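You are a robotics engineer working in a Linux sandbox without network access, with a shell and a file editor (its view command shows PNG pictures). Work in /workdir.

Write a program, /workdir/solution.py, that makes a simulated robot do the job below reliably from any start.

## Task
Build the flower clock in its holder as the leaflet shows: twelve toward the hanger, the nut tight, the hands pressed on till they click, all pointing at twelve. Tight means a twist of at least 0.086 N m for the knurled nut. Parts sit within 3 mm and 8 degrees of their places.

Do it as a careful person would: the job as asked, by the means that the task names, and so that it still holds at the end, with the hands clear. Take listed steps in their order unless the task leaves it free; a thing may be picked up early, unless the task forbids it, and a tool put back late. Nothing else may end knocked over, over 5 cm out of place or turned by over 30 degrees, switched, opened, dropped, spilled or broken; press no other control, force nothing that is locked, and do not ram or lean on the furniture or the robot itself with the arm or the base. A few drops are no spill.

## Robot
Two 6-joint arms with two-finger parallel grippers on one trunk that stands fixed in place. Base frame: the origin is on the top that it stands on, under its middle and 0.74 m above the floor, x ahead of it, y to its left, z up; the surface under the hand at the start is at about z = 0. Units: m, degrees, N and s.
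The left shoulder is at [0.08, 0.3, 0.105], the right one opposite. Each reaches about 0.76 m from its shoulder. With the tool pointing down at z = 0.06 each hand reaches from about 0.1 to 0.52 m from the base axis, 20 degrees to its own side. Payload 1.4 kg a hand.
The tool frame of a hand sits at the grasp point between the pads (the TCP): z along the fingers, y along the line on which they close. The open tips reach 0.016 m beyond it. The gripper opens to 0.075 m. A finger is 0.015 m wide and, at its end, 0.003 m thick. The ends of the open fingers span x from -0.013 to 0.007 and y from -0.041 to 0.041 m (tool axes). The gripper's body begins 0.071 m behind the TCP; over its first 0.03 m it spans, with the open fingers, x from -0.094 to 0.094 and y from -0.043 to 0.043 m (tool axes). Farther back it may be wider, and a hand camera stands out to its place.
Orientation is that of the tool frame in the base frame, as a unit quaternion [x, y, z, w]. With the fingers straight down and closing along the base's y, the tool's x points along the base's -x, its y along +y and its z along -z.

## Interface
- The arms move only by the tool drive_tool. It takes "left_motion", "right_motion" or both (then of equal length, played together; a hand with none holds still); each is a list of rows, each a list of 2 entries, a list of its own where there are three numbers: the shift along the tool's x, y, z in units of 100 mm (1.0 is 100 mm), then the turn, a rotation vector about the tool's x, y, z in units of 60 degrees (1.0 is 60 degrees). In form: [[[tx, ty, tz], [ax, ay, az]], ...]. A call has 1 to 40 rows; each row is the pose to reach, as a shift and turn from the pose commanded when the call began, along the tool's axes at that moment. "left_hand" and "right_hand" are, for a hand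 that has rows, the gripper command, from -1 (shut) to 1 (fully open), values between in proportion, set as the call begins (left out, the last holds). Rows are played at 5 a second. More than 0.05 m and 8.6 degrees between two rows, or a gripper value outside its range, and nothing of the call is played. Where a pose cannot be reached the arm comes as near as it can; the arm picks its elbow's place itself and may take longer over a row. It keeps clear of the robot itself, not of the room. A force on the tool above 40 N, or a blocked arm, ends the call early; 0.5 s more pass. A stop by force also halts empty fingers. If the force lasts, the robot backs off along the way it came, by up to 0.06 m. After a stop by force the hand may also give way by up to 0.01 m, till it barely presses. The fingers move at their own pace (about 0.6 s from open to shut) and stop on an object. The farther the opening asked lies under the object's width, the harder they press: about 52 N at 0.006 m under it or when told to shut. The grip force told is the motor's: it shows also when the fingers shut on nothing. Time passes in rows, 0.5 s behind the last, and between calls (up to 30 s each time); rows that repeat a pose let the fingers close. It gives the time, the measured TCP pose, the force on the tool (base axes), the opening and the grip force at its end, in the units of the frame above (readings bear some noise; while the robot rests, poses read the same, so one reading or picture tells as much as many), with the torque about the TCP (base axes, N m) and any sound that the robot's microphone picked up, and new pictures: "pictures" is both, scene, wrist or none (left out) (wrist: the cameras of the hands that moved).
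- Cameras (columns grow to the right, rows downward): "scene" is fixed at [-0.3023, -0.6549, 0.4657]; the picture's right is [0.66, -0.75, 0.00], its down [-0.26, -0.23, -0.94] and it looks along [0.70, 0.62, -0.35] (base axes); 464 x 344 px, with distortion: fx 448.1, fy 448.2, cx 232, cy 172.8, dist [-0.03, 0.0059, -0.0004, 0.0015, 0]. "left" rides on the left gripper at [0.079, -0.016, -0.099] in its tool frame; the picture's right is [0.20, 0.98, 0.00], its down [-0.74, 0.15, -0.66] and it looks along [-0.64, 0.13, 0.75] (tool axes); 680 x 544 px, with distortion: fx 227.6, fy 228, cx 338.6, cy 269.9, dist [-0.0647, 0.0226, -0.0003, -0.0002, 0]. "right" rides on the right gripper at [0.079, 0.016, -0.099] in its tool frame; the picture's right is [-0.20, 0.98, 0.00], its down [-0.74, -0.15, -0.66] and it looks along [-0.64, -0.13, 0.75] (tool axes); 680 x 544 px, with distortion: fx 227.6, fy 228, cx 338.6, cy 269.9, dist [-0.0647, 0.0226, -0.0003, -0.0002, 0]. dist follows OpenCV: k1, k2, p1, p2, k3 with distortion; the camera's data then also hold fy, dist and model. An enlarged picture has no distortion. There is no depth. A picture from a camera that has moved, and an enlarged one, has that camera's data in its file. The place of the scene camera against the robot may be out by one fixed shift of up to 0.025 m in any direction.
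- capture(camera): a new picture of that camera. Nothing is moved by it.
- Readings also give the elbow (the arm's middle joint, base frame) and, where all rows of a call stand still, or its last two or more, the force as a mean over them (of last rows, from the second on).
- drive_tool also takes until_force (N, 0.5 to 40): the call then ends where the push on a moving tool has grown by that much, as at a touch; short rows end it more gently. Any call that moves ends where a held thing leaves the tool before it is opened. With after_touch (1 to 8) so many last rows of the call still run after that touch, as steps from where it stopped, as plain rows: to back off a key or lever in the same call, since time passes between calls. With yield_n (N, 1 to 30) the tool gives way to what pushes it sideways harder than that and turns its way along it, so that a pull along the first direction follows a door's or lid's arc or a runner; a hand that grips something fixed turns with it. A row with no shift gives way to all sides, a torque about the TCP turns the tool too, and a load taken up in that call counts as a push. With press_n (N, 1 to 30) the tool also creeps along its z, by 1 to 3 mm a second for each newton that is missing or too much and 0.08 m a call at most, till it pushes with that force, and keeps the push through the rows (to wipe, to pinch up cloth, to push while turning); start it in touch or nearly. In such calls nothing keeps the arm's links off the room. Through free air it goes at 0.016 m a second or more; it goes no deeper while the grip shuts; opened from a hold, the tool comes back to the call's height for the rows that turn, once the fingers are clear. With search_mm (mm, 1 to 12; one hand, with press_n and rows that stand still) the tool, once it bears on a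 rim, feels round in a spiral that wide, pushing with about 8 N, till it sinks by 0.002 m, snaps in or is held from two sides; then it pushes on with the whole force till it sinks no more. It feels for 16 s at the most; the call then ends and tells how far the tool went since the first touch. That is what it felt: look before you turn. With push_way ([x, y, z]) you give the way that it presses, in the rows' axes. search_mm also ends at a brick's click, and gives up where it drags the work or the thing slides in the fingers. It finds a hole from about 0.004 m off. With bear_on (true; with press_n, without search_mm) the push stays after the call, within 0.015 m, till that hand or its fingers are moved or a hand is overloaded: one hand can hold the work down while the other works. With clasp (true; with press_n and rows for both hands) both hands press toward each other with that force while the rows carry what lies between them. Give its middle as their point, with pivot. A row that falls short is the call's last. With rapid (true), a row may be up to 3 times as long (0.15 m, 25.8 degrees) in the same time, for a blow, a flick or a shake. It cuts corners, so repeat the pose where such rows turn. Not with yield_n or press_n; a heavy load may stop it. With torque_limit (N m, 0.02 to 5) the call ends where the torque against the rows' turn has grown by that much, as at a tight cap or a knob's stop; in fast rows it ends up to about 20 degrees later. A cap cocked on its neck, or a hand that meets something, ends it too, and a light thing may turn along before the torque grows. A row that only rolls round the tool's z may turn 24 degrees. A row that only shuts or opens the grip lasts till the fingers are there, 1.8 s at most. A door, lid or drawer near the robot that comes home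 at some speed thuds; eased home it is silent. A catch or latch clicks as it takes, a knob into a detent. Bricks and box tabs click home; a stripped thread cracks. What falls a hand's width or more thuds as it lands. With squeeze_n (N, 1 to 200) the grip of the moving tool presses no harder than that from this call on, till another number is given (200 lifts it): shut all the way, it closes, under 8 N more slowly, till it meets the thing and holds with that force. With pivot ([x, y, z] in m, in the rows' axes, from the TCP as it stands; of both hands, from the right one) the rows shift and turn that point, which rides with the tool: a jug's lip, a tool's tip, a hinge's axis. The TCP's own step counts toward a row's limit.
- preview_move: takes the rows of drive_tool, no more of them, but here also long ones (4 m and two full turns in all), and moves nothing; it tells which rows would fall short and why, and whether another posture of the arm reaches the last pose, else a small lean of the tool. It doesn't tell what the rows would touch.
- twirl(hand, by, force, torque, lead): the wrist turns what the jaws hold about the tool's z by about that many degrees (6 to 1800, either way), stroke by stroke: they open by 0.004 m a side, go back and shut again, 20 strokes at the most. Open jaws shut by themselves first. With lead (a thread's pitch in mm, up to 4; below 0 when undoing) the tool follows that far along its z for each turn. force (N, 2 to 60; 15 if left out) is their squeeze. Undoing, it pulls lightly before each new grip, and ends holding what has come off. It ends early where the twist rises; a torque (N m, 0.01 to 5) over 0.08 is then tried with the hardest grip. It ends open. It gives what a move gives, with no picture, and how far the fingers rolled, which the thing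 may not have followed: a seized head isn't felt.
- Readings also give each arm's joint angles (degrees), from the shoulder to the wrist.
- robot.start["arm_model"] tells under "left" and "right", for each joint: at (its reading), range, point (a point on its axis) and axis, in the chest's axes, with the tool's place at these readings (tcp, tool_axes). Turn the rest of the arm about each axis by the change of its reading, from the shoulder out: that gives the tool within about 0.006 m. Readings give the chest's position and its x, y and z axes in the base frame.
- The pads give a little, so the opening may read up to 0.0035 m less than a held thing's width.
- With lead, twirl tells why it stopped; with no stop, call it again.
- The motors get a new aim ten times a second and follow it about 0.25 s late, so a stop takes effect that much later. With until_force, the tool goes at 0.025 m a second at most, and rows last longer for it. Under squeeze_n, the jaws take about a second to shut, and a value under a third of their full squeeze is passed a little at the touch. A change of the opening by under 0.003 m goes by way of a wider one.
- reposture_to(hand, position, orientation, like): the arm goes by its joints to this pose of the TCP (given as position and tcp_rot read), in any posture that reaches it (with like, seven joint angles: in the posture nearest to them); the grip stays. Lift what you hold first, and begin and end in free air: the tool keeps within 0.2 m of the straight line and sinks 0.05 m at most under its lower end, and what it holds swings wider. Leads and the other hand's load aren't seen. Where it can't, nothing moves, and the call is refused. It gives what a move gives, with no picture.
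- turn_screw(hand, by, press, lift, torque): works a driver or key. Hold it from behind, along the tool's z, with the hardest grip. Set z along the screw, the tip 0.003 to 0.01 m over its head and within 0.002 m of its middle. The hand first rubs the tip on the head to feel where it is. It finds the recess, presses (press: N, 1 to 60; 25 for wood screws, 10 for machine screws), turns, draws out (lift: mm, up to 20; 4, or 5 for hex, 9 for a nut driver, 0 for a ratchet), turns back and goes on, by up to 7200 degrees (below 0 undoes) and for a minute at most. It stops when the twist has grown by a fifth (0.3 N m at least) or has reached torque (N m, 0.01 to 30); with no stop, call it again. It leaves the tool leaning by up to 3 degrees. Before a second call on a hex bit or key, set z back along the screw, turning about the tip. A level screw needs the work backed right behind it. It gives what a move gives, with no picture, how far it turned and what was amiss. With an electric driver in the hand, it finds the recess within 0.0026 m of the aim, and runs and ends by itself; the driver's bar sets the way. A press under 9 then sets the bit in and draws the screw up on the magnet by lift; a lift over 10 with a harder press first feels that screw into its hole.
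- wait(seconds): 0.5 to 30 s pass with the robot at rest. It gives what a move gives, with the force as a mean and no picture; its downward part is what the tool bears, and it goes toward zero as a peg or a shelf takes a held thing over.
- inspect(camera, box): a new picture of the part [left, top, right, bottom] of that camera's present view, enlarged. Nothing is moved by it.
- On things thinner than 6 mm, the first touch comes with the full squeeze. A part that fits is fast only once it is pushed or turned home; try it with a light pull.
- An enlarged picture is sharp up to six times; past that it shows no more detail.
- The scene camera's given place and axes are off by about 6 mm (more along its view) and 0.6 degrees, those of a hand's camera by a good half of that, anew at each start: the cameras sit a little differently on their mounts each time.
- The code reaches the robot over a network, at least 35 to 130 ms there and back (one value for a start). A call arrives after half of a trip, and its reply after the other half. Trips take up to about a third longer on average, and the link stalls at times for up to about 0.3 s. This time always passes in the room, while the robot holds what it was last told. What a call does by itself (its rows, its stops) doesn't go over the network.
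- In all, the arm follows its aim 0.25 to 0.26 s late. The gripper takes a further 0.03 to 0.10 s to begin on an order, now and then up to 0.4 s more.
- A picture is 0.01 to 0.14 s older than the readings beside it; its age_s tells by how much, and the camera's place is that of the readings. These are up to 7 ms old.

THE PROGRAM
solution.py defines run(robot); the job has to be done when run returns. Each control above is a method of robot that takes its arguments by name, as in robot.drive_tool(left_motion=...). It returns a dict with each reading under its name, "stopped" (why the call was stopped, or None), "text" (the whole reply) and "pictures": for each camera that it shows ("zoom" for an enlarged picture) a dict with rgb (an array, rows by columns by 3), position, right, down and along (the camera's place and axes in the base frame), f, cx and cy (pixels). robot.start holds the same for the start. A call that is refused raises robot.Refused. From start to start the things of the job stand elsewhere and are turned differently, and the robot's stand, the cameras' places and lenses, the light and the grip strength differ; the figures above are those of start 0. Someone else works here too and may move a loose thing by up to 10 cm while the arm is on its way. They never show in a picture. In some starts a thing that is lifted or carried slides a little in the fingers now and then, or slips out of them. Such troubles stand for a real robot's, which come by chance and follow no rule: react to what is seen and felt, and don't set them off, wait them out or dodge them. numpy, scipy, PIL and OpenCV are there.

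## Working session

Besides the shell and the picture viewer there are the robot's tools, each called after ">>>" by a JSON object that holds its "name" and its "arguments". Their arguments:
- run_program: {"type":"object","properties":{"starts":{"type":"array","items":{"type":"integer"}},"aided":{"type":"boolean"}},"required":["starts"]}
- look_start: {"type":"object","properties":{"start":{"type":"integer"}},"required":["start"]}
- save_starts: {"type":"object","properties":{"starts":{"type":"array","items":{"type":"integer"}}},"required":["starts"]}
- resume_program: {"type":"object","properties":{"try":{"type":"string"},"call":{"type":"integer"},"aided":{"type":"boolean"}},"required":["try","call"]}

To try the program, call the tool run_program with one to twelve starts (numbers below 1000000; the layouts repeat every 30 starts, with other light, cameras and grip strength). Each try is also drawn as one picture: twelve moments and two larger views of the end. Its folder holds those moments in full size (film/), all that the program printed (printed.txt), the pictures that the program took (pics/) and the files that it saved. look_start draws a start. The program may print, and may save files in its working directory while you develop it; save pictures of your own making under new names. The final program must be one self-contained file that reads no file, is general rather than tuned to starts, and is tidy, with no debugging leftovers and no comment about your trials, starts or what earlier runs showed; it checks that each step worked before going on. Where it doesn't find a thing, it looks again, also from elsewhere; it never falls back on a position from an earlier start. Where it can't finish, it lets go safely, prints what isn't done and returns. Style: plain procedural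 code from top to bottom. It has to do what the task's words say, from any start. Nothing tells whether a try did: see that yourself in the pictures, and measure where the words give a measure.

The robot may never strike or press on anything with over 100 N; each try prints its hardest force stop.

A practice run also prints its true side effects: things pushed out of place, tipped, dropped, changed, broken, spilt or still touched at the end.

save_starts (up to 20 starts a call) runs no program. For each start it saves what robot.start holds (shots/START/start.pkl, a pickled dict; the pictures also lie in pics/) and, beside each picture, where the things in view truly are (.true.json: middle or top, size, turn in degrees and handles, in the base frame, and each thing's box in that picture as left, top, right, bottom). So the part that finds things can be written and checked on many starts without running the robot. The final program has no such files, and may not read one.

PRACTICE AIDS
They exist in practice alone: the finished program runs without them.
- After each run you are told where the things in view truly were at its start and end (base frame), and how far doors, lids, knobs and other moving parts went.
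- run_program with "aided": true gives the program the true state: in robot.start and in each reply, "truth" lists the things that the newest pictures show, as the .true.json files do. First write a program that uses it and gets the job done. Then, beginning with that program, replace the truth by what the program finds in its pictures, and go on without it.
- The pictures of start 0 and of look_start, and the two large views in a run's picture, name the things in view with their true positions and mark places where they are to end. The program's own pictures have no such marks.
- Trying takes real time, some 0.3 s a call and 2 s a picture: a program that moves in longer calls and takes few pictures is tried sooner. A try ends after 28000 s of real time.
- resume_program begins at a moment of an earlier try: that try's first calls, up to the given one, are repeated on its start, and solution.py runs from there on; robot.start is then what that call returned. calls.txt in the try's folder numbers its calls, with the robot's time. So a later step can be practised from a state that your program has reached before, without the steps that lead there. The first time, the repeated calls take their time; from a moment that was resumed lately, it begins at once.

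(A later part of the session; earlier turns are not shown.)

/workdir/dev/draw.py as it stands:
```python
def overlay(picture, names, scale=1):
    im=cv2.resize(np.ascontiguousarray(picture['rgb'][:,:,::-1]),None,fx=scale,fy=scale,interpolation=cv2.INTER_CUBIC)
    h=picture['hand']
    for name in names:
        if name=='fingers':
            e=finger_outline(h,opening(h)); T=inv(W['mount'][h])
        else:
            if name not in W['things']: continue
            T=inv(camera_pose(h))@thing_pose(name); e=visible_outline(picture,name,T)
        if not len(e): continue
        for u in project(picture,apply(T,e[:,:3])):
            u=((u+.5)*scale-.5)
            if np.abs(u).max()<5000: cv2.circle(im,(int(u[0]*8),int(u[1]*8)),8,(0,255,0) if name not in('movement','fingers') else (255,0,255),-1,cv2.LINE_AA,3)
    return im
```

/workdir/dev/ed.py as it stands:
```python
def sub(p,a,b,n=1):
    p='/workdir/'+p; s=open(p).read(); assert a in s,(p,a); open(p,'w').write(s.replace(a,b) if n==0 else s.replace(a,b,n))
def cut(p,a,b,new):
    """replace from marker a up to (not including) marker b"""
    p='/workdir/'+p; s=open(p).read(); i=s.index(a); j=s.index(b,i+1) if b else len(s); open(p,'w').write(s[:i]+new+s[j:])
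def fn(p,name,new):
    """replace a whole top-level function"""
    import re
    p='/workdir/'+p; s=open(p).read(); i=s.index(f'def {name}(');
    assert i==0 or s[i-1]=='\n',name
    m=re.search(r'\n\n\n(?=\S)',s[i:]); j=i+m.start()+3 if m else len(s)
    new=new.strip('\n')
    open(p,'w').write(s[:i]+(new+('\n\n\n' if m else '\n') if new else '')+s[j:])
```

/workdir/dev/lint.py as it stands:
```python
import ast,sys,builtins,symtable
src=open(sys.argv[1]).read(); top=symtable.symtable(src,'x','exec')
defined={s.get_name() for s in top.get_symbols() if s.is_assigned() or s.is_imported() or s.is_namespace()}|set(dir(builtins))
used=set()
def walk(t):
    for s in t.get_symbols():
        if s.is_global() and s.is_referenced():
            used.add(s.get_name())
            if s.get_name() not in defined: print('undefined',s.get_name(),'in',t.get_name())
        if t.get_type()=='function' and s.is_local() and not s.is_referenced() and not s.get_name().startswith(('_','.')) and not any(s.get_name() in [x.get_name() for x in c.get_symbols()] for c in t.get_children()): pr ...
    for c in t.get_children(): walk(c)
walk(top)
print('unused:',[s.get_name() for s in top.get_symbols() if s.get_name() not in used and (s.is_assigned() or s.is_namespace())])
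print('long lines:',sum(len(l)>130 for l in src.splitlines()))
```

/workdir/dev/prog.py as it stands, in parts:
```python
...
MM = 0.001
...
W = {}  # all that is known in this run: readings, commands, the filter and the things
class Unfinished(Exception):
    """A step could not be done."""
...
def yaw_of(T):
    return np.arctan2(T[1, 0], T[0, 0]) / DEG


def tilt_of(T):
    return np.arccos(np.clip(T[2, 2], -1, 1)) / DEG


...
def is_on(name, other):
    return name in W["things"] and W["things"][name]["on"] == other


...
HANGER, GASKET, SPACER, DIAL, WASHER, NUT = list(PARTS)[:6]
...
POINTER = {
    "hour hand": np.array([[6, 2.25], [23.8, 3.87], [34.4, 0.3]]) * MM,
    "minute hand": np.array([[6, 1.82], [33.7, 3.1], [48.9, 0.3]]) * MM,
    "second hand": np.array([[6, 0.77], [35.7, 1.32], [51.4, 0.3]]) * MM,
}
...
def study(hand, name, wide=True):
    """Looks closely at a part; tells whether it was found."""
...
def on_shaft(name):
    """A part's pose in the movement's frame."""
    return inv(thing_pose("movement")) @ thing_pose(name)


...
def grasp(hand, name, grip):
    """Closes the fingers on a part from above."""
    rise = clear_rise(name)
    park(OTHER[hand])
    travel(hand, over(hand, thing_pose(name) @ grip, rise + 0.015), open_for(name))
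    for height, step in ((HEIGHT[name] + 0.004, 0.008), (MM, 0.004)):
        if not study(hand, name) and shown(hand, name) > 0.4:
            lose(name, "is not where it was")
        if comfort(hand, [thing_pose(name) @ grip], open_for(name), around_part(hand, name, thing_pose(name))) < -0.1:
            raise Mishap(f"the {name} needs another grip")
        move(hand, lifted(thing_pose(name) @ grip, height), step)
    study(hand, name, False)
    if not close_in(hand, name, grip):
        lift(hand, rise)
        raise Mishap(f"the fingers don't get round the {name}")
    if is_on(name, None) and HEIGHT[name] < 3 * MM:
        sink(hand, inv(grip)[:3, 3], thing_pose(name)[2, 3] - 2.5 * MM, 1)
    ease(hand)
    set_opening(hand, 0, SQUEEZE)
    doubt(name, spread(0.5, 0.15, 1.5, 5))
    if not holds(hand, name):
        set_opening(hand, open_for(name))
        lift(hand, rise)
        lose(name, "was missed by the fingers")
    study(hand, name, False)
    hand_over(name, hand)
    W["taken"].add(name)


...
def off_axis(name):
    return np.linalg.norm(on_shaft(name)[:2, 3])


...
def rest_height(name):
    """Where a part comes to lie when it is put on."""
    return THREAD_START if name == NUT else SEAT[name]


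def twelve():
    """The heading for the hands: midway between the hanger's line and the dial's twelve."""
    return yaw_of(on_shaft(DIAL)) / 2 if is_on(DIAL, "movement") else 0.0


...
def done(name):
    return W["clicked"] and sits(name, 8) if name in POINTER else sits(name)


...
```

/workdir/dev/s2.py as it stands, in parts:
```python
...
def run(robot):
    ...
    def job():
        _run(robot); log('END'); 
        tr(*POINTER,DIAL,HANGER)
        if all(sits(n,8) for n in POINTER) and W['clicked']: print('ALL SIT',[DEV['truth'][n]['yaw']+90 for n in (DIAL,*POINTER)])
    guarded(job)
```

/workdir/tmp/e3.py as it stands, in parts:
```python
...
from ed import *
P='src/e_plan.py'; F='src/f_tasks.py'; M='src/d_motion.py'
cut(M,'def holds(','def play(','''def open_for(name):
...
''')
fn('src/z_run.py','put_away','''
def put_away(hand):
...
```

```bash
cd /workdir; cat src/e_plan.py; 
```

```text
# ---------------------------------------------------------------- keeping clear

def surface_points(name):
    """Points spread over a thing, for keeping clear of it."""
    if name == "holder":
        return np.vstack([frame_points(*BLOCK, 8), frame_points(*BLOCK[:2], 0.028, 4), frame_points(*PLATE, 12)])
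    if name == "movement":
        return np.vstack([frame_points(*CASE, 5), [[0, 0, z] for z in (0.065, 0.075, 0.085, SHAFT_TIP)]])
    if name in FIXTURES:
        pegs = [(np.array(row[5]) * MM, 0.012 if row[5][2] > 30 else 0.004) for row in PARTS.values() if row[4] == name]
        return np.vstack([frame_points(*BOARD, 22)] + [ring_points(r, z, 6, p[:2]) for p, r in pegs for z in (p[2] / 2 + 0.005, p[2] + 0.004)])
    if name == HANGER:
        return frame_points(0.033, 0.015, HEIGHT[name], 5) + [0.019, 0, 0]
    if name == DIAL:
        return np.vstack([ring_points(r, HEIGHT[name], n) for r, n in ((0.06, 36), (0.045, 24), (0.028, 14))])
    pointer = [[x, 0, POINTER_TOP] for x in np.linspace(0.01, POINTER[name][-1, 0], 6)] if name in POINTER else []
    return np.array([*ring_points(RADIUS[name], HEIGHT[name], 12), *pointer])


SURFACE = {name: surface_points(name) for name in (*FIXTURES, *PARTS)}
TRUNK = np.vstack([*(balls(ring_points(0.041, z, 16), 0.012) for z in (0.005, 0.025, 0.045)), [0, 0, 0.075, 0.05],
                   balls([[-0.38 * z, 0, 0.095 + z] for z in np.arange(0.02, 0.4, 0.03)], 0.035)])


def posture(hand, heading, distance, turn, height=0.16):
    """Joint angles with the tool down; the heading and the hand's turn count toward the robot's middle."""
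    s = -SIDE[hand]
    place = arm_base(hand) * [1, 1, 0] + rz(s * heading) @ [distance, 0, height]
    return inverse(hand, pose(place, downward(s * (heading + turn))))


def parked(hand):
    return posture(hand, -50, 0.2, 0, 0.2)


def is_parked(hand):
    return np.abs(read_joints(hand) - parked(hand)).max() < 6


def surroundings(hand, skip=(), alone=False):
    """Balls for all that an arm must keep clear of; if alone, the other arm is taken to be parked."""
    other = OTHER[hand]
    q = parked(other) if alone else read_joints(other)
    T = tool_pose(other, q)
    found = [TRUNK, np.vstack(link_balls(other, q)) + [0, 0, 0, 0.02], balls(apply(T, finger_corners(opening(other))), 0.02),
             balls(apply(T, [[-0.05, 0, -0.09], [-0.044, 0, -0.15], [0.01, 0, -0.1], [0.06, 0, -0.105]]), 0.07)]
    for name, thing in W["things"].items():
        if name not in skip and thing["on"] != hand:
            found.append(balls(apply(thing_pose(name), SURFACE[name]), 0))
    return np.vstack(found)


def gap_to(solids, points, radii):
    return min(((points @ s[:, :3].T + s[:, 3]).max(1) - radii).min() for s in solids)


def gap_to_room(points, radii=0.0):
    """How far points stay from the table with its boards, and from the leaflet."""
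    return (points[:, 2] - BOARD[2] - radii).min(), (leaflet_gap(points) - radii).min()


def clearance(hand, q, width, around, T=None):
    """The least gaps around the fingers and around the rest of the arm."""
    T = tool_pose(hand, q) if T is None else T
    upper, lower = link_balls(hand, q)
    local, radii = apply(inv(T), around[:, :3]), around[:, 3]
    fingers = min(gap_to(FINGER_SOLIDS[s], local - [0, s * width / 2, 0], radii) for s in (1, -1))
    fingers = min(fingers, gap_to_room(apply(T, finger_corners(width)))[1])
    links = np.vstack([upper[3:], lower])
    own = np.linalg.norm(upper[:, :3] - apply(T, W["mount"][hand][:3, 3]), axis=1).min() - 0.068
    body = min(gap_to(PALM_SOLIDS, local, radii), gap_to(PALM_SOLIDS[:2], apply(inv(T), upper[:, :3]), upper[:, 3]), own,
               (np.linalg.norm(links[:, None, :3] - around[:, :3], axis=2) - links[:, 3:] - radii).min(),
               *gap_to_room(apply(T, np.vstack(PALM))), *gap_to_room(links[:, :3], links[:, 3]))
    return fingers, body


def comfort(hand, poses, width, around, margin=0.0):
    """Below 0 where the tool can't take these poses; 1 and more where there is room to spare."""
    least = 2.0
    for T in poses:
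        if joint_room(inverse(hand, T)) < -6:
            return -9.0
    for T in poses:
        q = joints_for(hand, T)
        if joint_room(q) < -2:
            return -9.0
        fingers, body = clearance(hand, q, width, around, T)
        least = min(least, (joint_room(q) - 1) / 5, (fingers - margin - MM) / (4 * MM), (body - margin - 3 * MM) / (12 * MM))
        if least < 0:
            break
    return least


def way_lack(hand, corners, around):
    """By how much a way in joint space comes nearer to things than it should; near its ends it has to."""
    gaps, places, load = [], [], held_by(hand)
    inside = inv(tool_pose(hand)) @ thing_pose(load) if load else None
    for a, b in zip(corners, corners[1:]):
        for q in np.linspace(a, b, int(np.abs(b - a).max() / 2) + 2):
            T = tool_pose(hand, q)
            gap = min(*clearance(hand, q, opening(hand), around, T), apply(T, finger_corners(opening(hand)))[:, 2].min() - BOARD[2])
            if load:
                gap = min(gap, gap_to(SOLIDS[load], apply(inv(T @ inside), around[:, :3]), around[:, 3]),
                          *gap_to_room(apply(T @ inside, SURFACE[load])))
            gaps.append(gap)
            places.append(T[:3, 3])
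    gone = np.r_[0, np.cumsum(np.linalg.norm(np.diff(places, axis=0), axis=1))]
    wanted = np.minimum(np.minimum(gaps[0] + 0.1 * gone, gaps[-1] + 0.1 * (gone[-1] - gone)) - 3 * MM, 0.02)
    return max((wanted - gaps).max(), 0)


def raised(hand, q, height):
    """The posture that the shoulder and the elbow alone lift to about this height."""
    q = np.array(q, float)
    while forward(hand, q)[2, 3] < height and q[2] > LOW[2] + 8:
        near = np.linalg.norm((forward(hand, q)[:3, 3] - arm_base(hand))[:2]) < 0.3
        q += [0, -0.3, -1, 1, 0, 0] if near and q[3] < HIGH[3] - 4 else [0, -0.5, 0, 0, 0, 0]
    return q


def plain_ways(hand, start, goal):
    """Ways in joint space, the plainest first."""
    yield [start, goal]
    for height in (0.07, 0.11, 0.13, 0.15, 0.2, 0.26):
        yield [start, raised(hand, start, height), raised(hand, goal, height), goal]
    for height in (0.15, 0.2, 0.26):
        a, b = raised(hand, start, height), raised(hand, goal, height)
        for share in (0.5, 0, 1):
            yield [start, a, np.r_[a[0] + share * (b[0] - a[0]), 0, 85, 50, (a[4:] + b[4:]) / 2], b, goal]
        yield [start, a, np.r_[a[0], 0, 85, 50, a[4:]], np.r_[b[0], 0, 85, 50, b[4:]], b, goal]


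def winding_ways(hand, start, goal):
    """Ways through a posture picked at random, farther and farther from the straight one."""
    chance = np.random.default_rng(0)
    for stray in np.linspace(2, 25, 150):
        a, b = (raised(hand, q, forward(hand, q)[2, 3] + chance.uniform(0.01, 0.12)) for q in (start, goal))
        between = a + (b - a) * chance.uniform(0.2, 0.8) + chance.normal(0, stray, 6)
        yield [start, a, np.clip(between, LOW + 3, HIGH - 3), b, goal]


def clear_way(hand, goal, ways=plain_ways):
    """The corners of the first way to joint readings that keeps well clear of everything, or else of the best; or None."""
    regain(hand)
    around, options = surroundings(hand), []
    for way in ways(hand, read_joints(hand), goal):
        corners = [b for a, b in zip(way, way[1:]) if np.abs(b - a).max() > 0.3] or [goal]
        lack = way_lack(hand, way, around)
        if lack < min([0.01] + [o[0] for o in options]) and allowed(hand, corners):
            options.append((lack, corners))
            if lack == 0:
                break
    return options[-1][1] if options else None


def travel(hand, goal, width=None):
    """Goes to joint readings; the other arm makes way if it has to and holds nothing."""
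    other = OTHER[hand]
    for _ in range(3):
        corners = clear_way(hand, goal)
        aside = not corners and not held_by(other) and not is_parked(other) and clear_way(other, parked(other))
        if aside:
            glide(other, aside, 0.03)
            corners = clear_way(hand, goal)
        corners = corners or clear_way(hand, goal, winding_ways)
        if not corners:
            raise Unfinished(f"the {hand} arm has no clear way")
        if not glide(hand, corners, 0.03, width=width):
            return
    raise Unfinished(f"the {hand} arm was stopped on its way")


def park(hand):
    if not is_parked(hand):
        travel(hand, parked(hand))


# ---------------------------------------------------------------- choosing grips

# How far the finger tips reach below a part
DIP = {HANGER: 1.3, GASKET: 0.7, SPACER: -2.0, WASHER: 1.0, NUT: -1.5,
       "hour hand": -1.0, "minute hand": -1.5, "second hand": -1.5}
PINCH_RADIUS = 0.04  # how near the finger tips come to the dial's middle
DIAL_RELEASE = 0.073  # the height at which the dial is let go


def top_grip(name, yaw, lean, flat=False):
    """The tool in a part's frame as it grips the part from above; flat tells that the part has no room under it."""
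    R = downward(yaw, lean)
    dip = min(DIP[name], -0.2) if flat else DIP[name]
    inward = min(5.2, (0.3 * HEIGHT[name] / MM if flat else 1.3) / max(np.tan(abs(lean) * DEG), 1e-3))
    lowest = R @ [np.copysign(5.2 * MM, lean + 0.01), 0, TIP + 0.5 * MM]
    balance = [4 * MM if name == HANGER else 0, 0, 0]
    return pose(balance - lowest - rz(yaw) @ [np.copysign(inward * MM, lean + 0.01), 0, dip * MM], R)


def side_grip(flip, aside, yaw, tilt):
    """The tool in the dial's frame as it pinches the rim, coming in along the heading yaw.

    Where the tool is tilted, the pinch lifts the near side of the dial about the far edge of its stand.
    """
    R = rz(yaw) @ ry(90 + tilt) @ rz(90 * flip)
    middle = [0, 0, HEIGHT[DIAL] / 2 + 0.012 * np.tan(tilt * DEG)]
    return pose(middle + R @ [aside, 0, -TIP - np.sqrt(PINCH_RADIUS ** 2 - aside ** 2)], R)


def pinch_opening(tilt):
    return 0.02 + 0.144 * np.tan(tilt * DEG)


def seat_pose(name, yaw=0.0, height=None):
    return thing_pose("movement") @ pose((0, 0, SEAT[name] if height is None else height), rz(yaw))


def around_clock(hand):
    return surroundings(hand, ["movement", *[name for name in PARTS if is_on(name, "movement")]], True)


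def around_part(hand, name, T):
    """What is in the way of a hand that grips a part at T; the part's own pin is not."""
    around = surroundings(hand, [name], True)
    return around[(np.linalg.norm(around[:, :2] - T[:2, 3], axis=1) > 0.006) | (around[:, 3] > 0)]


def placing_comfort(hand, name, grip, yaw, around):
    poses = [seat_pose(name, yaw, z) @ grip for z in (SEAT[name] + 3 * MM, SHAFT_TIP + 0.01)]
    width = 0.01 if name == DIAL else 2 * RADIUS[name] + 0.008
    return comfort(hand, poses, width, around)


def facing_cost(hand, T):
    """Turning the wrist far from its middle costs a little."""
    q = inverse(hand, T)
    return 9.0 if q is None else (q[5] / 110) ** 2


def best_placing(hand, name, grip):
    """The worth, the comfort and the part's heading for the best way to put it on with this grip."""
    around, options = around_clock(hand), []
    for yaw in np.arange(-180, 180, 15) if is_round(name) else [0]:
        room = placing_comfort(hand, name, grip, yaw, around)
        options.append((min(room, 1.2) - 0.3 * facing_cost(hand, seat_pose(name, yaw) @ grip), room, yaw))
    return max(options)


def choose_top_grip(name, T, flat, to_clock=True):
    """The worth, the hand and the grip, from above, with which a part that lies at T is best taken up and to the clock."""
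    options = []
    for hand in SIDE:
        around = around_part(hand, name, T)
        for lean in (10, 5, 15, 0, 20, 25, 30, -10, -20, -30) + (35, 40, 45) * (not to_clock):
            if options and max(o[0] for o in options) > 1.2 - abs(lean - 10) / 50:
                continue
            picks = []
            for yaw in np.arange(-180, 180, 15) if is_round(name) else (0, -12, 12) if name in POINTER else (0, 180):
                grip = top_grip(name, yaw, lean, flat)
                room = comfort(hand, [T @ grip, lifted(T @ grip, 0.03)], open_for(name), around)
                if room > 0:
                    eye = (T @ grip @ W["mount"][hand])[:3, 3]
                    unseen = behind_things(eye, apply(T, SURFACE[name]), name).mean() if flat else 0
                    askew = 0 if is_round(name) else abs(yaw) / (30 if name in POINTER else 100)
                    picks.append((min(room, 1.2) - 0.3 * facing_cost(hand, T @ grip) - askew - unseen, yaw))
            for worth, yaw in sorted(picks, reverse=True)[:1 if is_round(name) else 3]:
                grip = top_grip(name, yaw, lean, flat)
                placing, room, _ = best_placing(hand, name, grip) if to_clock else (2, 2, 0)
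                if room > 0:
                    options.append((min(worth, placing) - abs(lean - 10) / 50, hand, grip))
    return max(options, key=lambda o: o[0], default=None)


def free_spot(hand, name, grip):
    """A place on the table where this hand can put a part down, and from where it is best taken to the clock; or None."""
    around, holder, spots = surroundings(hand, [], True), thing_pose("holder")[:2, 3], []
    yaws = range(-180, 180, 60) if is_round(name) else (0, -30, 30, -60, 60)
    for x, aside, yaw in product((0.16, 0.19, 0.22, 0.25, 0.3), np.arange(-0.24, 0.25, 0.04), yaws):
        T = pose((x, holder[1] + aside, 0), rz(yaw))
        if not ground(apply(T, np.vstack([SURFACE[name] * 1.4, ring_points(0.03, 0, 8)]))).any():
            room = comfort(hand, [lifted(T @ grip, z) for z in (2 * MM, 0.03)], open_for(name), around)
            cramped = abs(np.linalg.norm(T[:2, 3] - holder) - 0.18) / 0.05
            if room > 0.3:
                spots.append((min(room, 1.5) - cramped - facing_cost(hand, T @ grip) - abs(yaw) / 150, T))
    options = []
    for _, T in sorted(spots, key=lambda spot: -spot[0])[:30]:
        options.append(((choose_top_grip(name, T, True) or [-9])[0], T))
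        if max(o[0] for o in options) > 1.1 - len(options) / 25:
            break
    return max(options, key=lambda o: o[0])[1] if options else None


def side_grips(hand, pinch, ends, width, around):
    """For each heading, the worth and the tilt of the best pinch with which the tool can take its poses."""
    best = {}
    for yaw in range(-180, 180, 6):
        for tilt in (0, 3, 6, 9, 12, 15):
            if best.get(yaw, [-9])[0] < 1 - tilt / 25:
                room = comfort(hand, ends(side_grip(*pinch, yaw, tilt)), width(tilt), around)
                if room > 0:
                    best[yaw] = max(best.get(yaw, (-9, 0)), (min(room, 1.0) - tilt / 25, tilt))
    return best


def dial_placings(hand, pinch):
    name = DIAL
    low, high = seat_pose(name, 0, DIAL_RELEASE), seat_pose(name, 0, SHAFT_TIP + 0.015)
    return side_grips(hand, pinch, lambda grip: [low @ grip, low @ grip @ pose((0, 0, -0.03)), high @ grip],
                      lambda tilt: 0.01, surroundings(hand, [name, SPACER], True))


def choose_side_grip():
    """The hand and the pinches with which the dial is best taken and put, twelve ahead if that can be."""
    T = thing_pose(DIAL)
    options = []
    for aside in (0, 0.025, -0.025):
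        for hand in SIDE:
            for pinch in ((1, aside), (-1, aside)):
                picks = side_grips(hand, pinch, lambda grip: [T @ grip, T @ grip @ pose((0, 0, -0.04)), lifted(T @ grip, 0.02)],
                                   pinch_opening, surroundings(hand, [DIAL], True))
                for b, (put, put_tilt) in dial_placings(hand, pinch).items() if picks else ():
                    options += [(min(pick, put) + (pick + put) / 10 - 0.2 * (a != b) - abs(wrap(b - a)) / 500,
                                 hand, (*pinch, a, tilt), (*pinch, b, put_tilt)) for a, (pick, tilt) in picks.items()]
        if options and max(options)[0] > 0.85:
            break
    return max(options, default=None)


# ---------------------------------------------------------------- watching with the other hand

GRIPPER_AXIS = np.linspace([-0.02, 0, -0.07], [-0.02, 0, -0.15], 5)
GRIPPERS_APART = 0.195  # the robot refuses to bring the two axes much nearer
WORKING_DEPTH = 0.045  # how far the watched hand must be free to go down


def viewpoints(hand, points, nearest, ahead):
    """Tool poses from which a hand's camera has a good view of some points, past the other arm; best first.

    The hand may be turned aside from the view. The white leaflet is a poor backdrop, and ahead is
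    what it is worth to look along the robot's x.
    """
    around, options = surroundings(hand), []
    other = np.vstack([apply(lifted(tool_pose(OTHER[hand]), -drop), GRIPPER_AXIS) for drop in np.linspace(0, WORKING_DEPTH, 3)])
    for distance, aside in product(nearest + np.array([0, 0.03, 0.06, 0.1, 0.14]), (0, 38, -38)):
        for heading, steep in product(range(-180, 180, 15), (26, 36, 48, 60, 72)):
            eye = points.mean(0) - distance * (rz(heading) @ ry(steep))[:, 0]
            R = downward(heading + aside, 76 - steep - 0.45 * abs(aside))
            T = pose(eye - R @ W["mount"][hand][:3, 3], R)
            backdrop = eye + (points - eye) * eye[2] / (eye[2] - points[:, 2:])
            worth = min(steep, 48) / 50 + steep / 200 + ahead * np.cos(heading * DEG) - (leaflet_gap(backdrop) < 0).mean()
            worth -= 4 * (distance - nearest) + abs(aside) / 200
            apart = np.linalg.norm(apply(T, GRIPPER_AXIS)[:, None] - other, axis=2).min() > GRIPPERS_APART
            if apart and (len(options) < 5 or worth + 1 > options[4][0]):
                room = comfort(hand, [T], FULL_OPENING, around, 0.015)
                if room > 0:
                    options.append((worth + min(room, 1) - 3 * hidden(hand, points, eye=eye).mean(), T))
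                    options.sort(key=lambda o: -o[0])
    return [T for _, T in options[:5]]


def watch(hand, points, nearest=0.18, ahead=0.0):
    """Takes a hand to where it has a good view of some points and leaves the other one free; tells whether it got there."""
    other = OTHER[hand]
    for T in viewpoints(hand, points, nearest, ahead):
        corners = clear_way(hand, needed_joints(hand, T))
        if corners and not glide(hand, corners, 0.03, width=FULL_OPENING):
            if not held_by(other) or allowed(other, [swung_up(other, read_joints(other), -WORKING_DEPTH)], "the other arm"):
                return True
    park(hand)
    return False
```

```bash
cd /workdir; ls runs | tail -15; ls runs/023* | head -30; cat dev/lg.sh; cat dev/hooks.py
```

```text
022_start94
022_start97
022_start99
023_start121
023_start126
023_start130
023_start131
023_start133
023_start136
023_start137
023_start152
023_start155
023_start159
023_start185
023_start189
runs/023_start121:
calls.txt
ck_nut.json
ck_nut.pkl
ck_spac.json
ck_spac.pkl
ck_tight.json
ck_tight.pkl
film
film.png
j0572.jpg
j0585.jpg
j0635.jpg
j0645.jpg
j0651.jpg
j0698.jpg
j0708.jpg
j0718.jpg
log.txt
p0000.pkl
p0004.pkl
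p0008.pkl
p0012.pkl
p0016.pkl
p0017.pkl
p0024.pkl
p0025.pkl
p0027.pkl
p0028.pkl
p0030.pkl
#!/bin/bash
# lg.sh run from to
awk -v a=$2 -v b=$3 '{n=substr($1,2)+0; if(substr($1,1,1)=="[") ok=(n>=a&&n<=b); if(ok) print}' /workdir/runs/$1/log.txt | grep -v 'set_opening\|  File\|\^\^' | sed 's/ t[0-9]*\]/]/; s/  */ /g; s/np.float64//g; s/np.int64//g; s/ ([0-9] calls)//; s/steel //; s/rubber //; s/dial spacer/spacer/; s/brass //; s/knurled //; s/flowered //; s/ right/ R/; s/ left/ L/' | cut -c1-${4:-200}
# ======== development hooks ========
import pickle, time, os, re, traceback
np.set_printoptions(precision=2,suppress=True,linewidth=220)
exec(open('/workdir/dev/draw.py').read())
DEV={'n':0,'pic':None,'names':[],'k':0,'stage':'','t0':time.time(),'truth':{},'data':[]}
U=np.r_[[1000]*3,[57.296]*3]
LOG=open('log.txt','a')
def log(*a): print(f"[{DEV['n']} t{W['read'].get('t',0):.0f}]",*a,flush=True,file=LOG)
_call=call
def call(control,**k):
    r=_call(control,**k); DEV['n']+=1
    for t in r.get('truth',[]) or []: DEV['truth'][t['name']]=t
    txt=r.get('text',''); W['heard']=W.get('heard','')+''.join(l[6:] for l in txt.splitlines() if l.startswith('heard'))
    extra=[l for l in txt.splitlines() if re.search('sound|hear|click|thud|crack|reach|stop|short|clear',l,re.I)]
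    if (extra and extra!=['every row is in reach']) or r.get('stopped'): log('CALL',control,[e[:110] for e in extra] or r.get('stopped'))
    return r
def flush_pic():
    p=DEV['pic']
    if p is not None and DEV['names']:
        im=DEV['im']; cv2.putText(im,' '.join(DEV['names']),(3,538),0,.5,(0,255,255),1)
        cv2.imwrite(f"v{DEV['picn']:04d}.jpg",im,[1,88]); log('  pic',DEV['picn'],p['hand'][0],f"x{p['zoom']:.1f}",' '.join(DEV['names']))
    DEV['pic']=None; DEV['names']=[]
_prepared=prepared
def prepared(hand,picture):
    flush_pic(); p=_prepared(hand,picture); DEV['pic']=p; DEV['picn']=DEV['n']; DEV['drawn']=[]
    p['state']=dict(read={k:v for k,v in W['read'].items() if k not in('pictures','text')},x=W['x'].copy(),P=W['P'].astype(np.float64).copy() if DEV.get('keep') else None,things={k:dict(v) for k,v in W['things'].items()},mount=dict(W['mount']))
    if DEV.get('keep'):
        pickle.dump({k:v for k,v in p.items() if k!='image'},open(f"p{DEV['n']:04d}.pkl",'wb'))
    return p
_sighting=sighting
def sighting(picture,name):
    r=_sighting(picture,name); DEV["shares"].append(r[0].mean()); return r
_see=see
def see(picture,name,*a,**k):
    DEV['shares']=[]; ok=_see(picture,name,*a,**k); sh=DEV['shares']
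    if k.get('also'):
        log('  joint',name,ok,W['pointer seen'],' '.join(f'{a*100:.0f}/{b*100:.0f}' for a,b in list(zip(sh[::2],sh[1::2]))[:3]),len(sh)//2)
        cv2.imwrite(f"j{DEV['n']:04d}.jpg",np.hstack([overlay(p,[name]) for p in (picture,*k['also'])]),[1,85])
    elif (max(sh)>0 or name in PARTS) and picture is DEV['pic']:
        DEV['names'].append(f"{SHORT(name)}{'+' if ok else '-'}"+'/'.join(f'{s*100:.0f}' for s in (sh if len(sh)<5 else sh[:3]+[max(sh[3:])]))); DEV['drawn'].append(name)
        DEV['im']=overlay(picture,DEV['drawn'])
    return ok
def SHORT(n): return {'dial board':'dB','hands board':'hB','holder':'H','movement':'M'}.get(n) or (n.split()[0 if n in POINTER else 1][:4])
def rel(name,to='movement'):
    T=inv(thing_pose(to))@thing_pose(name); return f"xyz{T[:3,3]*1000} yaw{yaw_of(T):.1f} tilt{tilt_of(T):.1f}"
def status():
    out=[]
    for h in SIDE:
        n=held_by(h)
        if n: out.append(f"{SHORT(n)} {rel(n)} inhand{in_hand(h,n)[:3,3]*1000} spin{np.degrees(np.arcsin(in_hand(h,n)[1,0])):.0f} w{opening(h)*1000:.1f}")
    return ' '.join(out)
def traced(fn,show=lambda a,r:''):
    def f(*a,**k):
        n0=DEV['n']; r=fn(*a,**k); flush_pic()
        log(fn.__name__,*[x for x in a if isinstance(x,str)],f"({DEV['n']-n0} calls)",'->',r if isinstance(r,(bool,np.bool_,str,tuple,float,np.floating)) and 'array' not in str(r) else '',show(a,r),status()); return r
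    f.__name__=fn.__name__
    return f
trim=traced(trim,lambda a,r:f"miss{(apply(tool_pose(a[0]),a[1])-a[2])*1000}")
move=traced(move,lambda a,r:f"miss{(tool_pose(a[0])[:3,3]-a[1][:3,3])*1000} rot{to_vector(inv(a[1])@tool_pose(a[0]))[3:]/DEG}")
sink=traced(sink,lambda a,r:f"dz{(apply(tool_pose(a[0]),a[1])[2]-a[2])*1000:.1f} lag{W['command'][a[0]]-read_joints(a[0])}")
choose_top_grip=traced(choose_top_grip,lambda a,r:r and f"{r[1]} lean{180-tilt_of(r[2]):.0f} yaw{wrap(yaw_of(r[2])+180):.0f} worth{r[0]:.2f}")
free_spot=traced(free_spot,lambda a,r:r is not None and f"{r[:2,3]*1000} yaw{yaw_of(r):.0f}")
close_in=traced(close_in,lambda a,r:f"miss{(apply(tool_pose(a[0]),inv(a[2])[:3,3])-thing_pose(a[1])[:3,3])*1000}")
choose_turner=traced(choose_turner,lambda a,r:r)
for _n in 'travel lift nut_height choose_side_grip best_placing_ find_loose find_near study_dial find_fixture set_opening study study_shaft search dial_turn nut_stroke swing turn_dial wiggle set_down'.split():
    if _n in globals(): globals()[_n]=traced(globals()[_n])
let_go=traced(let_go,lambda a,r:rel(a[1]) if a[1] in W['things'] else '')
def checkpoint(tag):
    import json
    flush_pic(); call('wait',seconds=0.5); S={k:v for k,v in W.items() if k!='robot'}
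    pickle.dump((S,DEV['n']),open(f'ck_{tag}.pkl','wb')); log('=== CHECKPOINT',tag,'call',DEV['n'],f"real {time.time()-DEV['t0']:.0f}s")
    json.dump([W['read']['t'],list(map(float,W['read']['left_position'])),list(map(float,W['read']['right_position']))],open(f'ck_{tag}.json','w'))
    print(f"{tag}@{DEV['n']}",end=' ')
def restore(robot,path=None):
    import json,glob
    if path is None:
        r=robot.start; d=lambda v:abs(v[0]-r['t'])*0.001+np.abs(np.array(v[1])-r['left_position']).max()+np.abs(np.array(v[2])-r['right_position']).max()
        path=min(glob.glob('/workdir/runs/*/ck_*.json'),key=lambda f:d(json.load(open(f))))[:-4]+'pkl'
    S,n=pickle.load(open(path,'rb')); W.clear(); W.update(S); W['robot']=robot; DEV['n']=n; W.setdefault('clicked',None)
    if 'left_position' in robot.start:
        log('restored',path,'drift',*[ (np.array(robot.start[h+'_position'])-W['read'][h+'_position'])*1000 for h in SIDE]); W['read']=robot.start
    return os.path.basename(path)[3:-4]
def guarded(f):
    try: f()
    except Exception as e: flush_pic(); traceback.print_exc(file=LOG); print('EXC',repr(e))
    flush_pic(); LOG.flush()

def tr(*names):
    out=[]
    for n in names:
        t=DEV['truth'].get(n)
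        if t: out.append(f"{n}: c{np.array(t['centre'])*1000} z{t['foot_top_z']} yaw{t['yaw']} tilt{t['tilt']} "+str({k:v for k,v in t.items() if k not in('name','centre','size','yaw','tilt','foot_top_z','box')} or ''))
    log('   TRUTH',' | '.join(out))

_play=play
def play(hand,path,*a,**k):
    q0=read_joints(hand); r=_play(hand,path,*a,**k)
    with open('plays.txt','a') as f: print(DEV['n'],hand,len(path),*np.round(np.r_[q0,read_joints(hand),W['command'][hand],W['read'][hand+'_ft_force'],W['read'][hand+'_moment']],3),file=f)
    return r
```

```bash
cd /workdir; for r in runs/023_*; do echo "== $r"; grep -v '^\[.*\(pic\|CALL\)' $r/log.txt | grep -n 'STEP.*\(hour\|minute\|second\)\|UNFINISHED\|RETRY' | cut -c1-170; done; echo; grep -A12 'STEP second' runs/023_start130/log.txt | cut -c1-220
```

```text
== runs/023_start121
86:[139 t148] RETRY the dial spacer is not where it was
191:[337 t388] RETRY the brass washer needs another grip
411:[598 t823] STEP hour hand xyz[ 0.16  0.52 80.87] yaw1.4 tilt1.5 ' snap'
449:[661 t899] STEP minute hand xyz[ 0.12  0.42 86.02] yaw-0.1 tilt1.6 ' snap'
486:[726 t992] STEP second hand xyz[ 0.18  0.98 91.4 ] yaw0.5 tilt3.1 ' snap'
490:[728 t992] UNFINISHED the minute hand has shifted
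== runs/023_start126
414:[574 t903] STEP hour hand xyz[ 0.02  0.06 80.2 ] yaw1.2 tilt0.1 ' snap'
452:[637 t983] STEP minute hand xyz[ 0.03 -0.05 85.33] yaw1.1 tilt0.1 ' snap'
490:[698 t1061] STEP second hand xyz[ 0.03  0.03 90.21] yaw0.2 tilt0.1 ' snap'
== runs/023_start130
393:[565 t838] STEP hour hand xyz[-0.05 -0.3  79.11] yaw-0.5 tilt0.6 ' snap'
427:[624 t906] STEP minute hand xyz[ 0.02 -0.11 85.39] yaw-0.9 tilt0.1 ' snap'
465:[689 t979] STEP second hand xyz[ 0.02 -0.07 90.23] yaw-0.8 tilt0.1 ' snap'
== runs/023_start131
401:[586 t850] STEP hour hand xyz[ 0.03  0.02 80.35] yaw-0.5 tilt0.1 ' snap'
435:[645 t912] STEP minute hand xyz[ 0.08  0.38 86.06] yaw0.8 tilt1.5 ' snap'
487:[733 t1077] STEP second hand xyz[-0.02  0.63 91.62] yaw0.2 tilt0.8 ' snap'
== runs/023_start133
394:[549 t826] STEP hour hand xyz[ 0.01 -0.03 80.09] yaw0.8 tilt0.0 ' snap'
428:[602 t888] STEP minute hand xyz[-0.   -0.05 85.08] yaw0.8 tilt0.1 ' snap'
462:[660 t955] STEP second hand xyz[ 0.01 -0.01 90.06] yaw0.7 tilt0.1 ' snap'
== runs/023_start136
413:[601 t837] STEP hour hand xyz[-0.   -0.03 79.99] yaw-1.4 tilt0.1 ' snap'
451:[670 t909] STEP minute hand xyz[-0.   -0.02 85.08] yaw-1.3 tilt0.2 ' snap'
490:[728 t981] STEP second hand xyz[ 0.01  0.05 90.05] yaw-1.1 tilt0.2 ' snap'
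== runs/023_start137
105:[161 t192] RETRY the dial spacer has slid too far in the fingers
417:[613 t907] STEP hour hand xyz[ 0.02 -0.01 80.24] yaw0.3 tilt0.1 ' snap'
456:[684 t990] STEP minute hand xyz[ 0.05  0.33 85.88] yaw0.6 tilt1.6 ' snap'
493:[752 t1075] STEP second hand xyz[ 0.03  0.04 90.26] yaw0.6 tilt0.2 ' snap'
== runs/023_start152
400:[547 t850] RETRY the hour hand has slid too far in the fingers
436:[608 t931] STEP hour hand xyz[ 0.04  0.03 80.18] yaw-0.3 tilt0.1 ' snap'
473:[666 t1014] STEP minute hand xyz[ 0.02  0.02 85.19] yaw-0.4 tilt0.2 ' snap'
511:[736 t1100] STEP second hand xyz[ 0.01  0.03 90.08] yaw-1.1 tilt0.1 ' snap'
== runs/023_start155
402:[568 t838] STEP hour hand xyz[ 0.04  0.03 80.19] yaw0.0 tilt0.3 ' snap'
468:[667 t954] STEP minute hand xyz[ 0.03  0.03 85.24] yaw-2.6 tilt0.1 ' snap pop snap'
536:[773 t1103] STEP second hand xyz[ 0.01  0.09 90.77] yaw-1.4 tilt0.2 ' snap'
540:[775 t1103] UNFINISHED the minute hand has shifted
== runs/023_start159
403:[568 t855] STEP hour hand xyz[ 0.05 -0.   80.23] yaw0.3 tilt0.2 ' snap'
463:[656 t971] STEP minute hand xyz[ 0.05  0.01 85.36] yaw0.6 tilt0.1 ' snap'
520:[740 t1082] STEP second hand xyz[ 0.03 -0.01 90.17] yaw-0.2 tilt0.2 ' snap'
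524:[742 t1082] UNFINISHED the minute hand has shifted
== runs/023_start185
398:[551 t879] STEP hour hand xyz[ 0.06 -0.   80.23] yaw-0.3 tilt0.4 ' snap'
435:[611 t959] STEP minute hand xyz[ 0.02  0.07 85.17] yaw-0.2 tilt0.1 ' snap'
496:[703 t1079] STEP second hand xyz[ 0.02 -0.01 90.11] yaw-0.3 tilt0.1 ' snap'
500:[705 t1079] UNFINISHED the minute hand has shifted
== runs/023_start189
382:[552 t789] STEP hour hand xyz[ 0.05 -0.05 80.2 ] yaw-1.2 tilt0.3 ' snap'
443:[646 t925] STEP minute hand xyz[ 0.03 -0.03 85.19] yaw-1.7 tilt0.1 ' snap'
506:[740 t1063] STEP second hand xyz[ 0.02 -0.01 90.14] yaw-1.5 tilt0.1 ' snap'
510:[742 t1063] UNFINISHED the minute hand has shifted

[689 t979] STEP second hand xyz[ 0.02 -0.07 90.23] yaw-0.8 tilt0.1 ' snap'
[689 t979]    TRUTH second hand: c[327.  39.  93.] z[0.09, 0.096] yaw-90.0 tilt0 
[690 t979]   pic 690 r x4.9 hour+100
[690 t979] study right hour hand (1 calls) -> True  
[691 t979]   pic 691 r x4.2 minu+94
[691 t979] study right minute hand (1 calls) -> True  
[692 t979]   pic 692 r x4.0 seco+97
[692 t979] study right second hand (1 calls) -> True  
[695 t986] travel left (3 calls) ->   
[698 t993] travel right (3 calls) ->   
[698 t993] END
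[698 t993]    TRUTH hour hand: c[318.  40.  82.] z[0.08, 0.085] yaw-90.0 tilt0  | minute hand: c[325.  39.  88.] z[0.085, 0.09] yaw-91.0 tilt0  | second hand: c[327.  39.  93.] z[0.09, 0.096] yaw-90.0 tilt0  | flowered d
```

```bash
cd /workdir; for r in runs/023_*; do echo "== $r $(grep -c STROKE $r/log.txt) strokes"; grep 'STROKE' $r/log.txt | tail -3 | cut -c1-150;  grep 'CALL.*torque' $r/log.txt | tail -2 | cut -c1-200; done
```

```text
== runs/023_start121 14 strokes
[510 t730]    STROKE (90, 40, 8.0, 0.1) False q6 82 xyz[-0.01 -0.   71.14] yaw-0.0 tilt0.0
[518 t744]    STROKE (90, 40, 8.0, 0.1) True q6 -84 xyz[ 0.01  0.01 71.15] yaw-0.0 tilt0.0
[527 t755]    STROKE (30, 200, 3.0, 0.125) True q6 -28 xyz[-0.   -0.   70.86] yaw-0.0 tilt0.0
[515 t741] CALL drive_tool ['stopped in row 3 (right hand): the torque grew by the amount asked; the commanded pose is now the measured one']
[524 t752] CALL drive_tool ['stopped in row 4 (right hand): the torque grew by the amount asked; the commanded pose is now the measured one']
== runs/023_start126 14 strokes
[447 t743]    STROKE (90, 40, 8.0, 0.1) False q6 -81 xyz[-0.03  0.02 72.01] yaw0.0 tilt0.0
[468 t774]    STROKE (90, 40, 8.0, 0.1) True q6 76 xyz[ 0.   -0.01 70.74] yaw0.0 tilt0.0
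[478 t786]    STROKE (30, 200, 3.0, 0.125) True q6 25 xyz[-0.01 -0.   70.45] yaw-0.0 tilt0.0
[465 t770] CALL drive_tool ['stopped in row 4 (left hand): the torque grew by the amount asked; the commanded pose is now the measured one']
[475 t783] CALL drive_tool ['stopped in row 4 (left hand): the torque grew by the amount asked; the commanded pose is now the measured one']
== runs/023_start130 14 strokes
[472 t731]    STROKE (90, 40, 8.0, 0.1) False q6 -78 xyz[ 0.    0.   70.83] yaw0.0 tilt0.0
[480 t747]    STROKE (90, 40, 8.0, 0.1) True q6 55 xyz[ 0.   -0.   70.84] yaw0.0 tilt0.0
[489 t758]    STROKE (30, 200, 3.0, 0.125) True q6 30 xyz[-0.01  0.   70.4 ] yaw-0.0 tilt0.0
[477 t744] CALL drive_tool ['stopped in row 8 (left hand): the torque grew by the amount asked; the commanded pose is now the measured one']
[486 t754] CALL drive_tool ['stopped in row 4 (left hand): the torque grew by the amount asked; the commanded pose is now the measured one']
== runs/023_start131 14 strokes
[505 t751]    STROKE (90, 40, 8.0, 0.1) False q6 -84 xyz[ 0.    0.   70.83] yaw-0.0 tilt0.0
[513 t768]    STROKE (90, 40, 8.0, 0.1) True q6 52 xyz[ 0.01 -0.   70.79] yaw0.0 tilt0.0
[522 t778]    STROKE (30, 200, 3.0, 0.125) True q6 27 xyz[-0.01  0.01 70.33] yaw0.0 tilt0.0
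[510 t764] CALL drive_tool ['stopped in row 7 (left hand): the torque grew by the amount asked; the commanded pose is now the measured one']
[519 t775] CALL drive_tool ['stopped in row 4 (left hand): the torque grew by the amount asked; the commanded pose is now the measured one']
== runs/023_start133 14 strokes
[465 t724]    STROKE (90, 40, 8.0, 0.1) False q6 -79 xyz[-0.01 -0.   70.46] yaw-0.0 tilt0.0
[472 t739]    STROKE (90, 40, 8.0, 0.1) True q6 66 xyz[ 0.  -0.  70.6] yaw0.0 tilt0.0
[481 t750]    STROKE (30, 200, 3.0, 0.125) True q6 28 xyz[-0.   -0.01 70.48] yaw-0.0 tilt0.0
[469 t736] CALL drive_tool ['stopped in row 5 (left hand): the torque grew by the amount asked; the commanded pose is now the measured one']
[478 t746] CALL drive_tool ['stopped in row 4 (left hand): the torque grew by the amount asked; the commanded pose is now the measured one']
== runs/023_start136 14 strokes
[516 t742]    STROKE (90, 40, 8.0, 0.1) False q6 -80 xyz[ 0.01 -0.01 70.6 ] yaw0.0 tilt0.0
[525 t757]    STROKE (90, 40, 8.0, 0.1) True q6 75 xyz[ 0.   -0.   70.78] yaw0.0 tilt0.0
[535 t769]    STROKE (30, 200, 3.0, 0.125) True q6 25 xyz[ 0.    0.01 70.86] yaw0.0 tilt0.0
[522 t754] CALL drive_tool ['stopped in row 4 (left hand): the torque grew by the amount asked; the commanded pose is now the measured one']
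[532 t766] CALL drive_tool ['stopped in row 4 (left hand): the torque grew by the amount asked; the commanded pose is now the measured one']
== runs/023_start137 14 strokes
[527 t796]    STROKE (90, 40, 8.0, 0.1) False q6 -83 xyz[ 0.01 -0.01 70.83] yaw0.0 tilt0.0
[534 t811]    STROKE (90, 40, 8.0, 0.1) True q6 65 xyz[ 0.01 -0.   70.79] yaw0.0 tilt0.0
[543 t822]    STROKE (30, 200, 3.0, 0.125) True q6 25 xyz[-0.   -0.   70.61] yaw-0.0 tilt0.0
[531 t808] CALL drive_tool ['stopped in row 5 (left hand): the torque grew by the amount asked; the commanded pose is now the measured one']
[540 t818] CALL drive_tool ['stopped in row 5 (left hand): the torque grew by the amount asked; the commanded pose is now the measured one']
== runs/023_start152 14 strokes
[490 t760]    STROKE (90, 40, 8.0, 0.1) False q6 -86 xyz[-0.01  0.   70.7 ] yaw0.0 tilt0.0
[497 t774]    STROKE (90, 40, 8.0, 0.1) True q6 76 xyz[ 0.01 -0.   70.83] yaw0.0 tilt0.0
[506 t788]    STROKE (30, 200, 3.0, 0.125) True q6 14 xyz[-0.01 -0.01 70.41] yaw0.0 tilt0.0
[494 t771] CALL drive_tool ['stopped in row 4 (left hand): the torque grew by the amount asked; the commanded pose is now the measured one']
[503 t785] CALL drive_tool ['stopped in row 10 (left hand): the torque grew by the amount asked; the commanded pose is now the measured one']
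== runs/023_start155 14 strokes
[482 t737]    STROKE (90, 40, 8.0, 0.1) False q6 -84 xyz[-0.   -0.   70.66] yaw0.0 tilt0.0
[489 t751]    STROKE (90, 40, 8.0, 0.1) True q6 71 xyz[ 0.   -0.   70.61] yaw-0.0 tilt0.0
[497 t761]    STROKE (30, 200, 3.0, 0.125) True q6 21 xyz[-0.   -0.01 70.37] yaw0.0 tilt0.0
[486 t748] CALL drive_tool ['stopped in row 4 (left hand): the torque grew by the amount asked; the commanded pose is now the measured one']
[494 t758] CALL drive_tool ['stopped in row 4 (left hand): the torque grew by the amount asked; the commanded pose is now the measured one']
== runs/023_start159 14 strokes
[480 t743]    STROKE (90, 40, 8.0, 0.1) False q6 -80 xyz[ 0.01 -0.01 70.82] yaw-0.0 tilt0.0
[487 t758]    STROKE (90, 40, 8.0, 0.1) True q6 62 xyz[ 0.   -0.   70.91] yaw0.0 tilt0.0
[494 t767]    STROKE (30, 200, 3.0, 0.125) True q6 26 xyz[-0.01 -0.   70.43] yaw-0.0 tilt0.0
[484 t755] CALL drive_tool ['stopped in row 7 (left hand): the torque grew by the amount asked; the commanded pose is now the measured one']
[491 t764] CALL drive_tool ['stopped in row 4 (left hand): the torque grew by the amount asked; the commanded pose is now the measured one']
== runs/023_start185 14 strokes
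[460 t761]    STROKE (90, 40, 8.0, 0.1) False q6 -84 xyz[ 0.01 -0.   70.8 ] yaw-0.0 tilt0.0
[468 t778]    STROKE (90, 40, 8.0, 0.1) True q6 53 xyz[ 0.01 -0.   70.78] yaw0.0 tilt0.0
[476 t788]    STROKE (30, 200, 3.0, 0.125) True q6 22 xyz[-0.01  0.01 70.75] yaw-0.0 tilt0.0
[465 t774] CALL drive_tool ['stopped in row 7 (left hand): the torque grew by the amount asked; the commanded pose is now the measured one']
[473 t784] CALL drive_tool ['stopped in row 4 (left hand): the torque grew by the amount asked; the commanded pose is now the measured one']
== runs/023_start189 14 strokes
[469 t689]    STROKE (90, 40, 8.0, 0.1) False q6 -80 xyz[ 0.01 -0.   71.01] yaw-0.0 tilt0.0
[477 t704]    STROKE (90, 40, 8.0, 0.1) True q6 62 xyz[ 0.01 -0.   70.84] yaw-0.0 tilt0.0
[486 t714]    STROKE (30, 200, 3.0, 0.125) True q6 24 xyz[-0.    0.01 70.65] yaw-0.0 tilt0.0
[474 t701] CALL drive_tool ['stopped in row 5 (left hand): the torque grew by the amount asked; the commanded pose is now the measured one']
[483 t712] CALL drive_tool ['stopped in row 4 (left hand): the torque grew by the amount asked; the commanded pose is now the measured one']
```

```bash
cd /workdir; grep -A8 'STEP second' runs/023_start155/log.txt | cut -c1-220; python3 - <<'E'
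import sys; sys.path.insert(0,'/workdir/dev')
from ed import *
fn('src/f_tasks.py','sits','''def at_twelve(name, allowed_turn):
    """Whether a clock hand points the way of both the hanger and the dial's twelve."""
    return all(abs(yaw_of(on_shaft(name)) - line) < allowed_turn for line in (0, 2 * twelve()))


def sits(name):
    """Whether a part is seen to lie on its seat."""
    if not is_on(name, "movement") or off_axis(name) > 2.5 * MM:
        return False
    T = on_shaft(name)
    above = T[2, 3] - rest_height(name)
    if name in POINTER:  # the hubs look alike, so an outline may be matched to the hub below
        return above < 2.5 * MM and tilt_of(T) < 9 and at_twelve(name, 8 if W["clicked"] else 5)
    return abs(above) < 2 * MM and tilt_of(T) < 5 and (name != HANGER or abs(yaw_of(T)) < 5)
''')
sub('src/z_run.py','''    return W["clicked"] and sits(name, 8) if name in POINTER else sits(name)''','''    return sits(name) and (W["clicked"] or name not in POINTER)''',1)
sub('src/z_run.py','''        study(hand, name, False)
        if not sits(name, 8):
            raise Unfinished(f"the {name} has shifted")''','''        study(hand, name, False)
        if not at_twelve(name, 8):
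            raise Unfinished(f"the {name} has turned away from twelve")''',1)
sub('dev/s2.py','all(sits(n,8) for n in POINTER)','all(is_on(n,"movement") and at_twelve(n,8) for n in POINTER)',1)
E
grep -n 'sits(' src/*.py; python3 dev/build.py final; python3 dev/lint.py dev/prog.py
```

```text
[773 t1103] STEP second hand xyz[ 0.01  0.09 90.77] yaw-1.4 tilt0.2 ' snap'
[773 t1103]    TRUTH second hand: c[377. 190.  93.] z[0.09, 0.096] yaw-92.0 tilt0 
[774 t1103]   pic 774 l x5.0 hour+97
[774 t1103] study left hour hand (1 calls) -> True  
[775 t1103]   pic 775 l x4.3 minu+77/83/97/67
[775 t1103] study left minute hand (1 calls) -> True  
[775 t1103] UNFINISHED the minute hand has shifted
[779 t1119] travel left (4 calls) ->   
[782 t1126] travel right (3 calls) ->   
src/f_tasks.py:237:def sits(name):
src/f_tasks.py:365:    if sits(name):
src/z_run.py:14:    return sits(name) and (W["clicked"] or name not in POINTER)
built 2345 lines
unused local k in genexpr
unused local radius in disc_corners
unused local low in disc_corners
unused local high in disc_corners
unused local at in disc_corners
unused local width in finger_corners
unused local low in flanks
unused local high in flanks
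unused local n in flanks
unused local hand in finger_outline
unused local P in finger_outline
unused local own in behind_things
unused local T in hidden
unused local grown in hidden
unused local middle in best_shift
unused local at in lambda
unused local T in start_cameras
unused local turn in shape_guesses
unused local grip in placing_comfort
unused local yaw in placing_comfort
unused local tilt in lambda
unused local b in choose_side_grip
unused local put in choose_side_grip
unused local put_tilt in choose_side_grip
unused local picture in see_fixtures
unused: ['solids_of', 'surface_points', 'run']
long lines: 3
```

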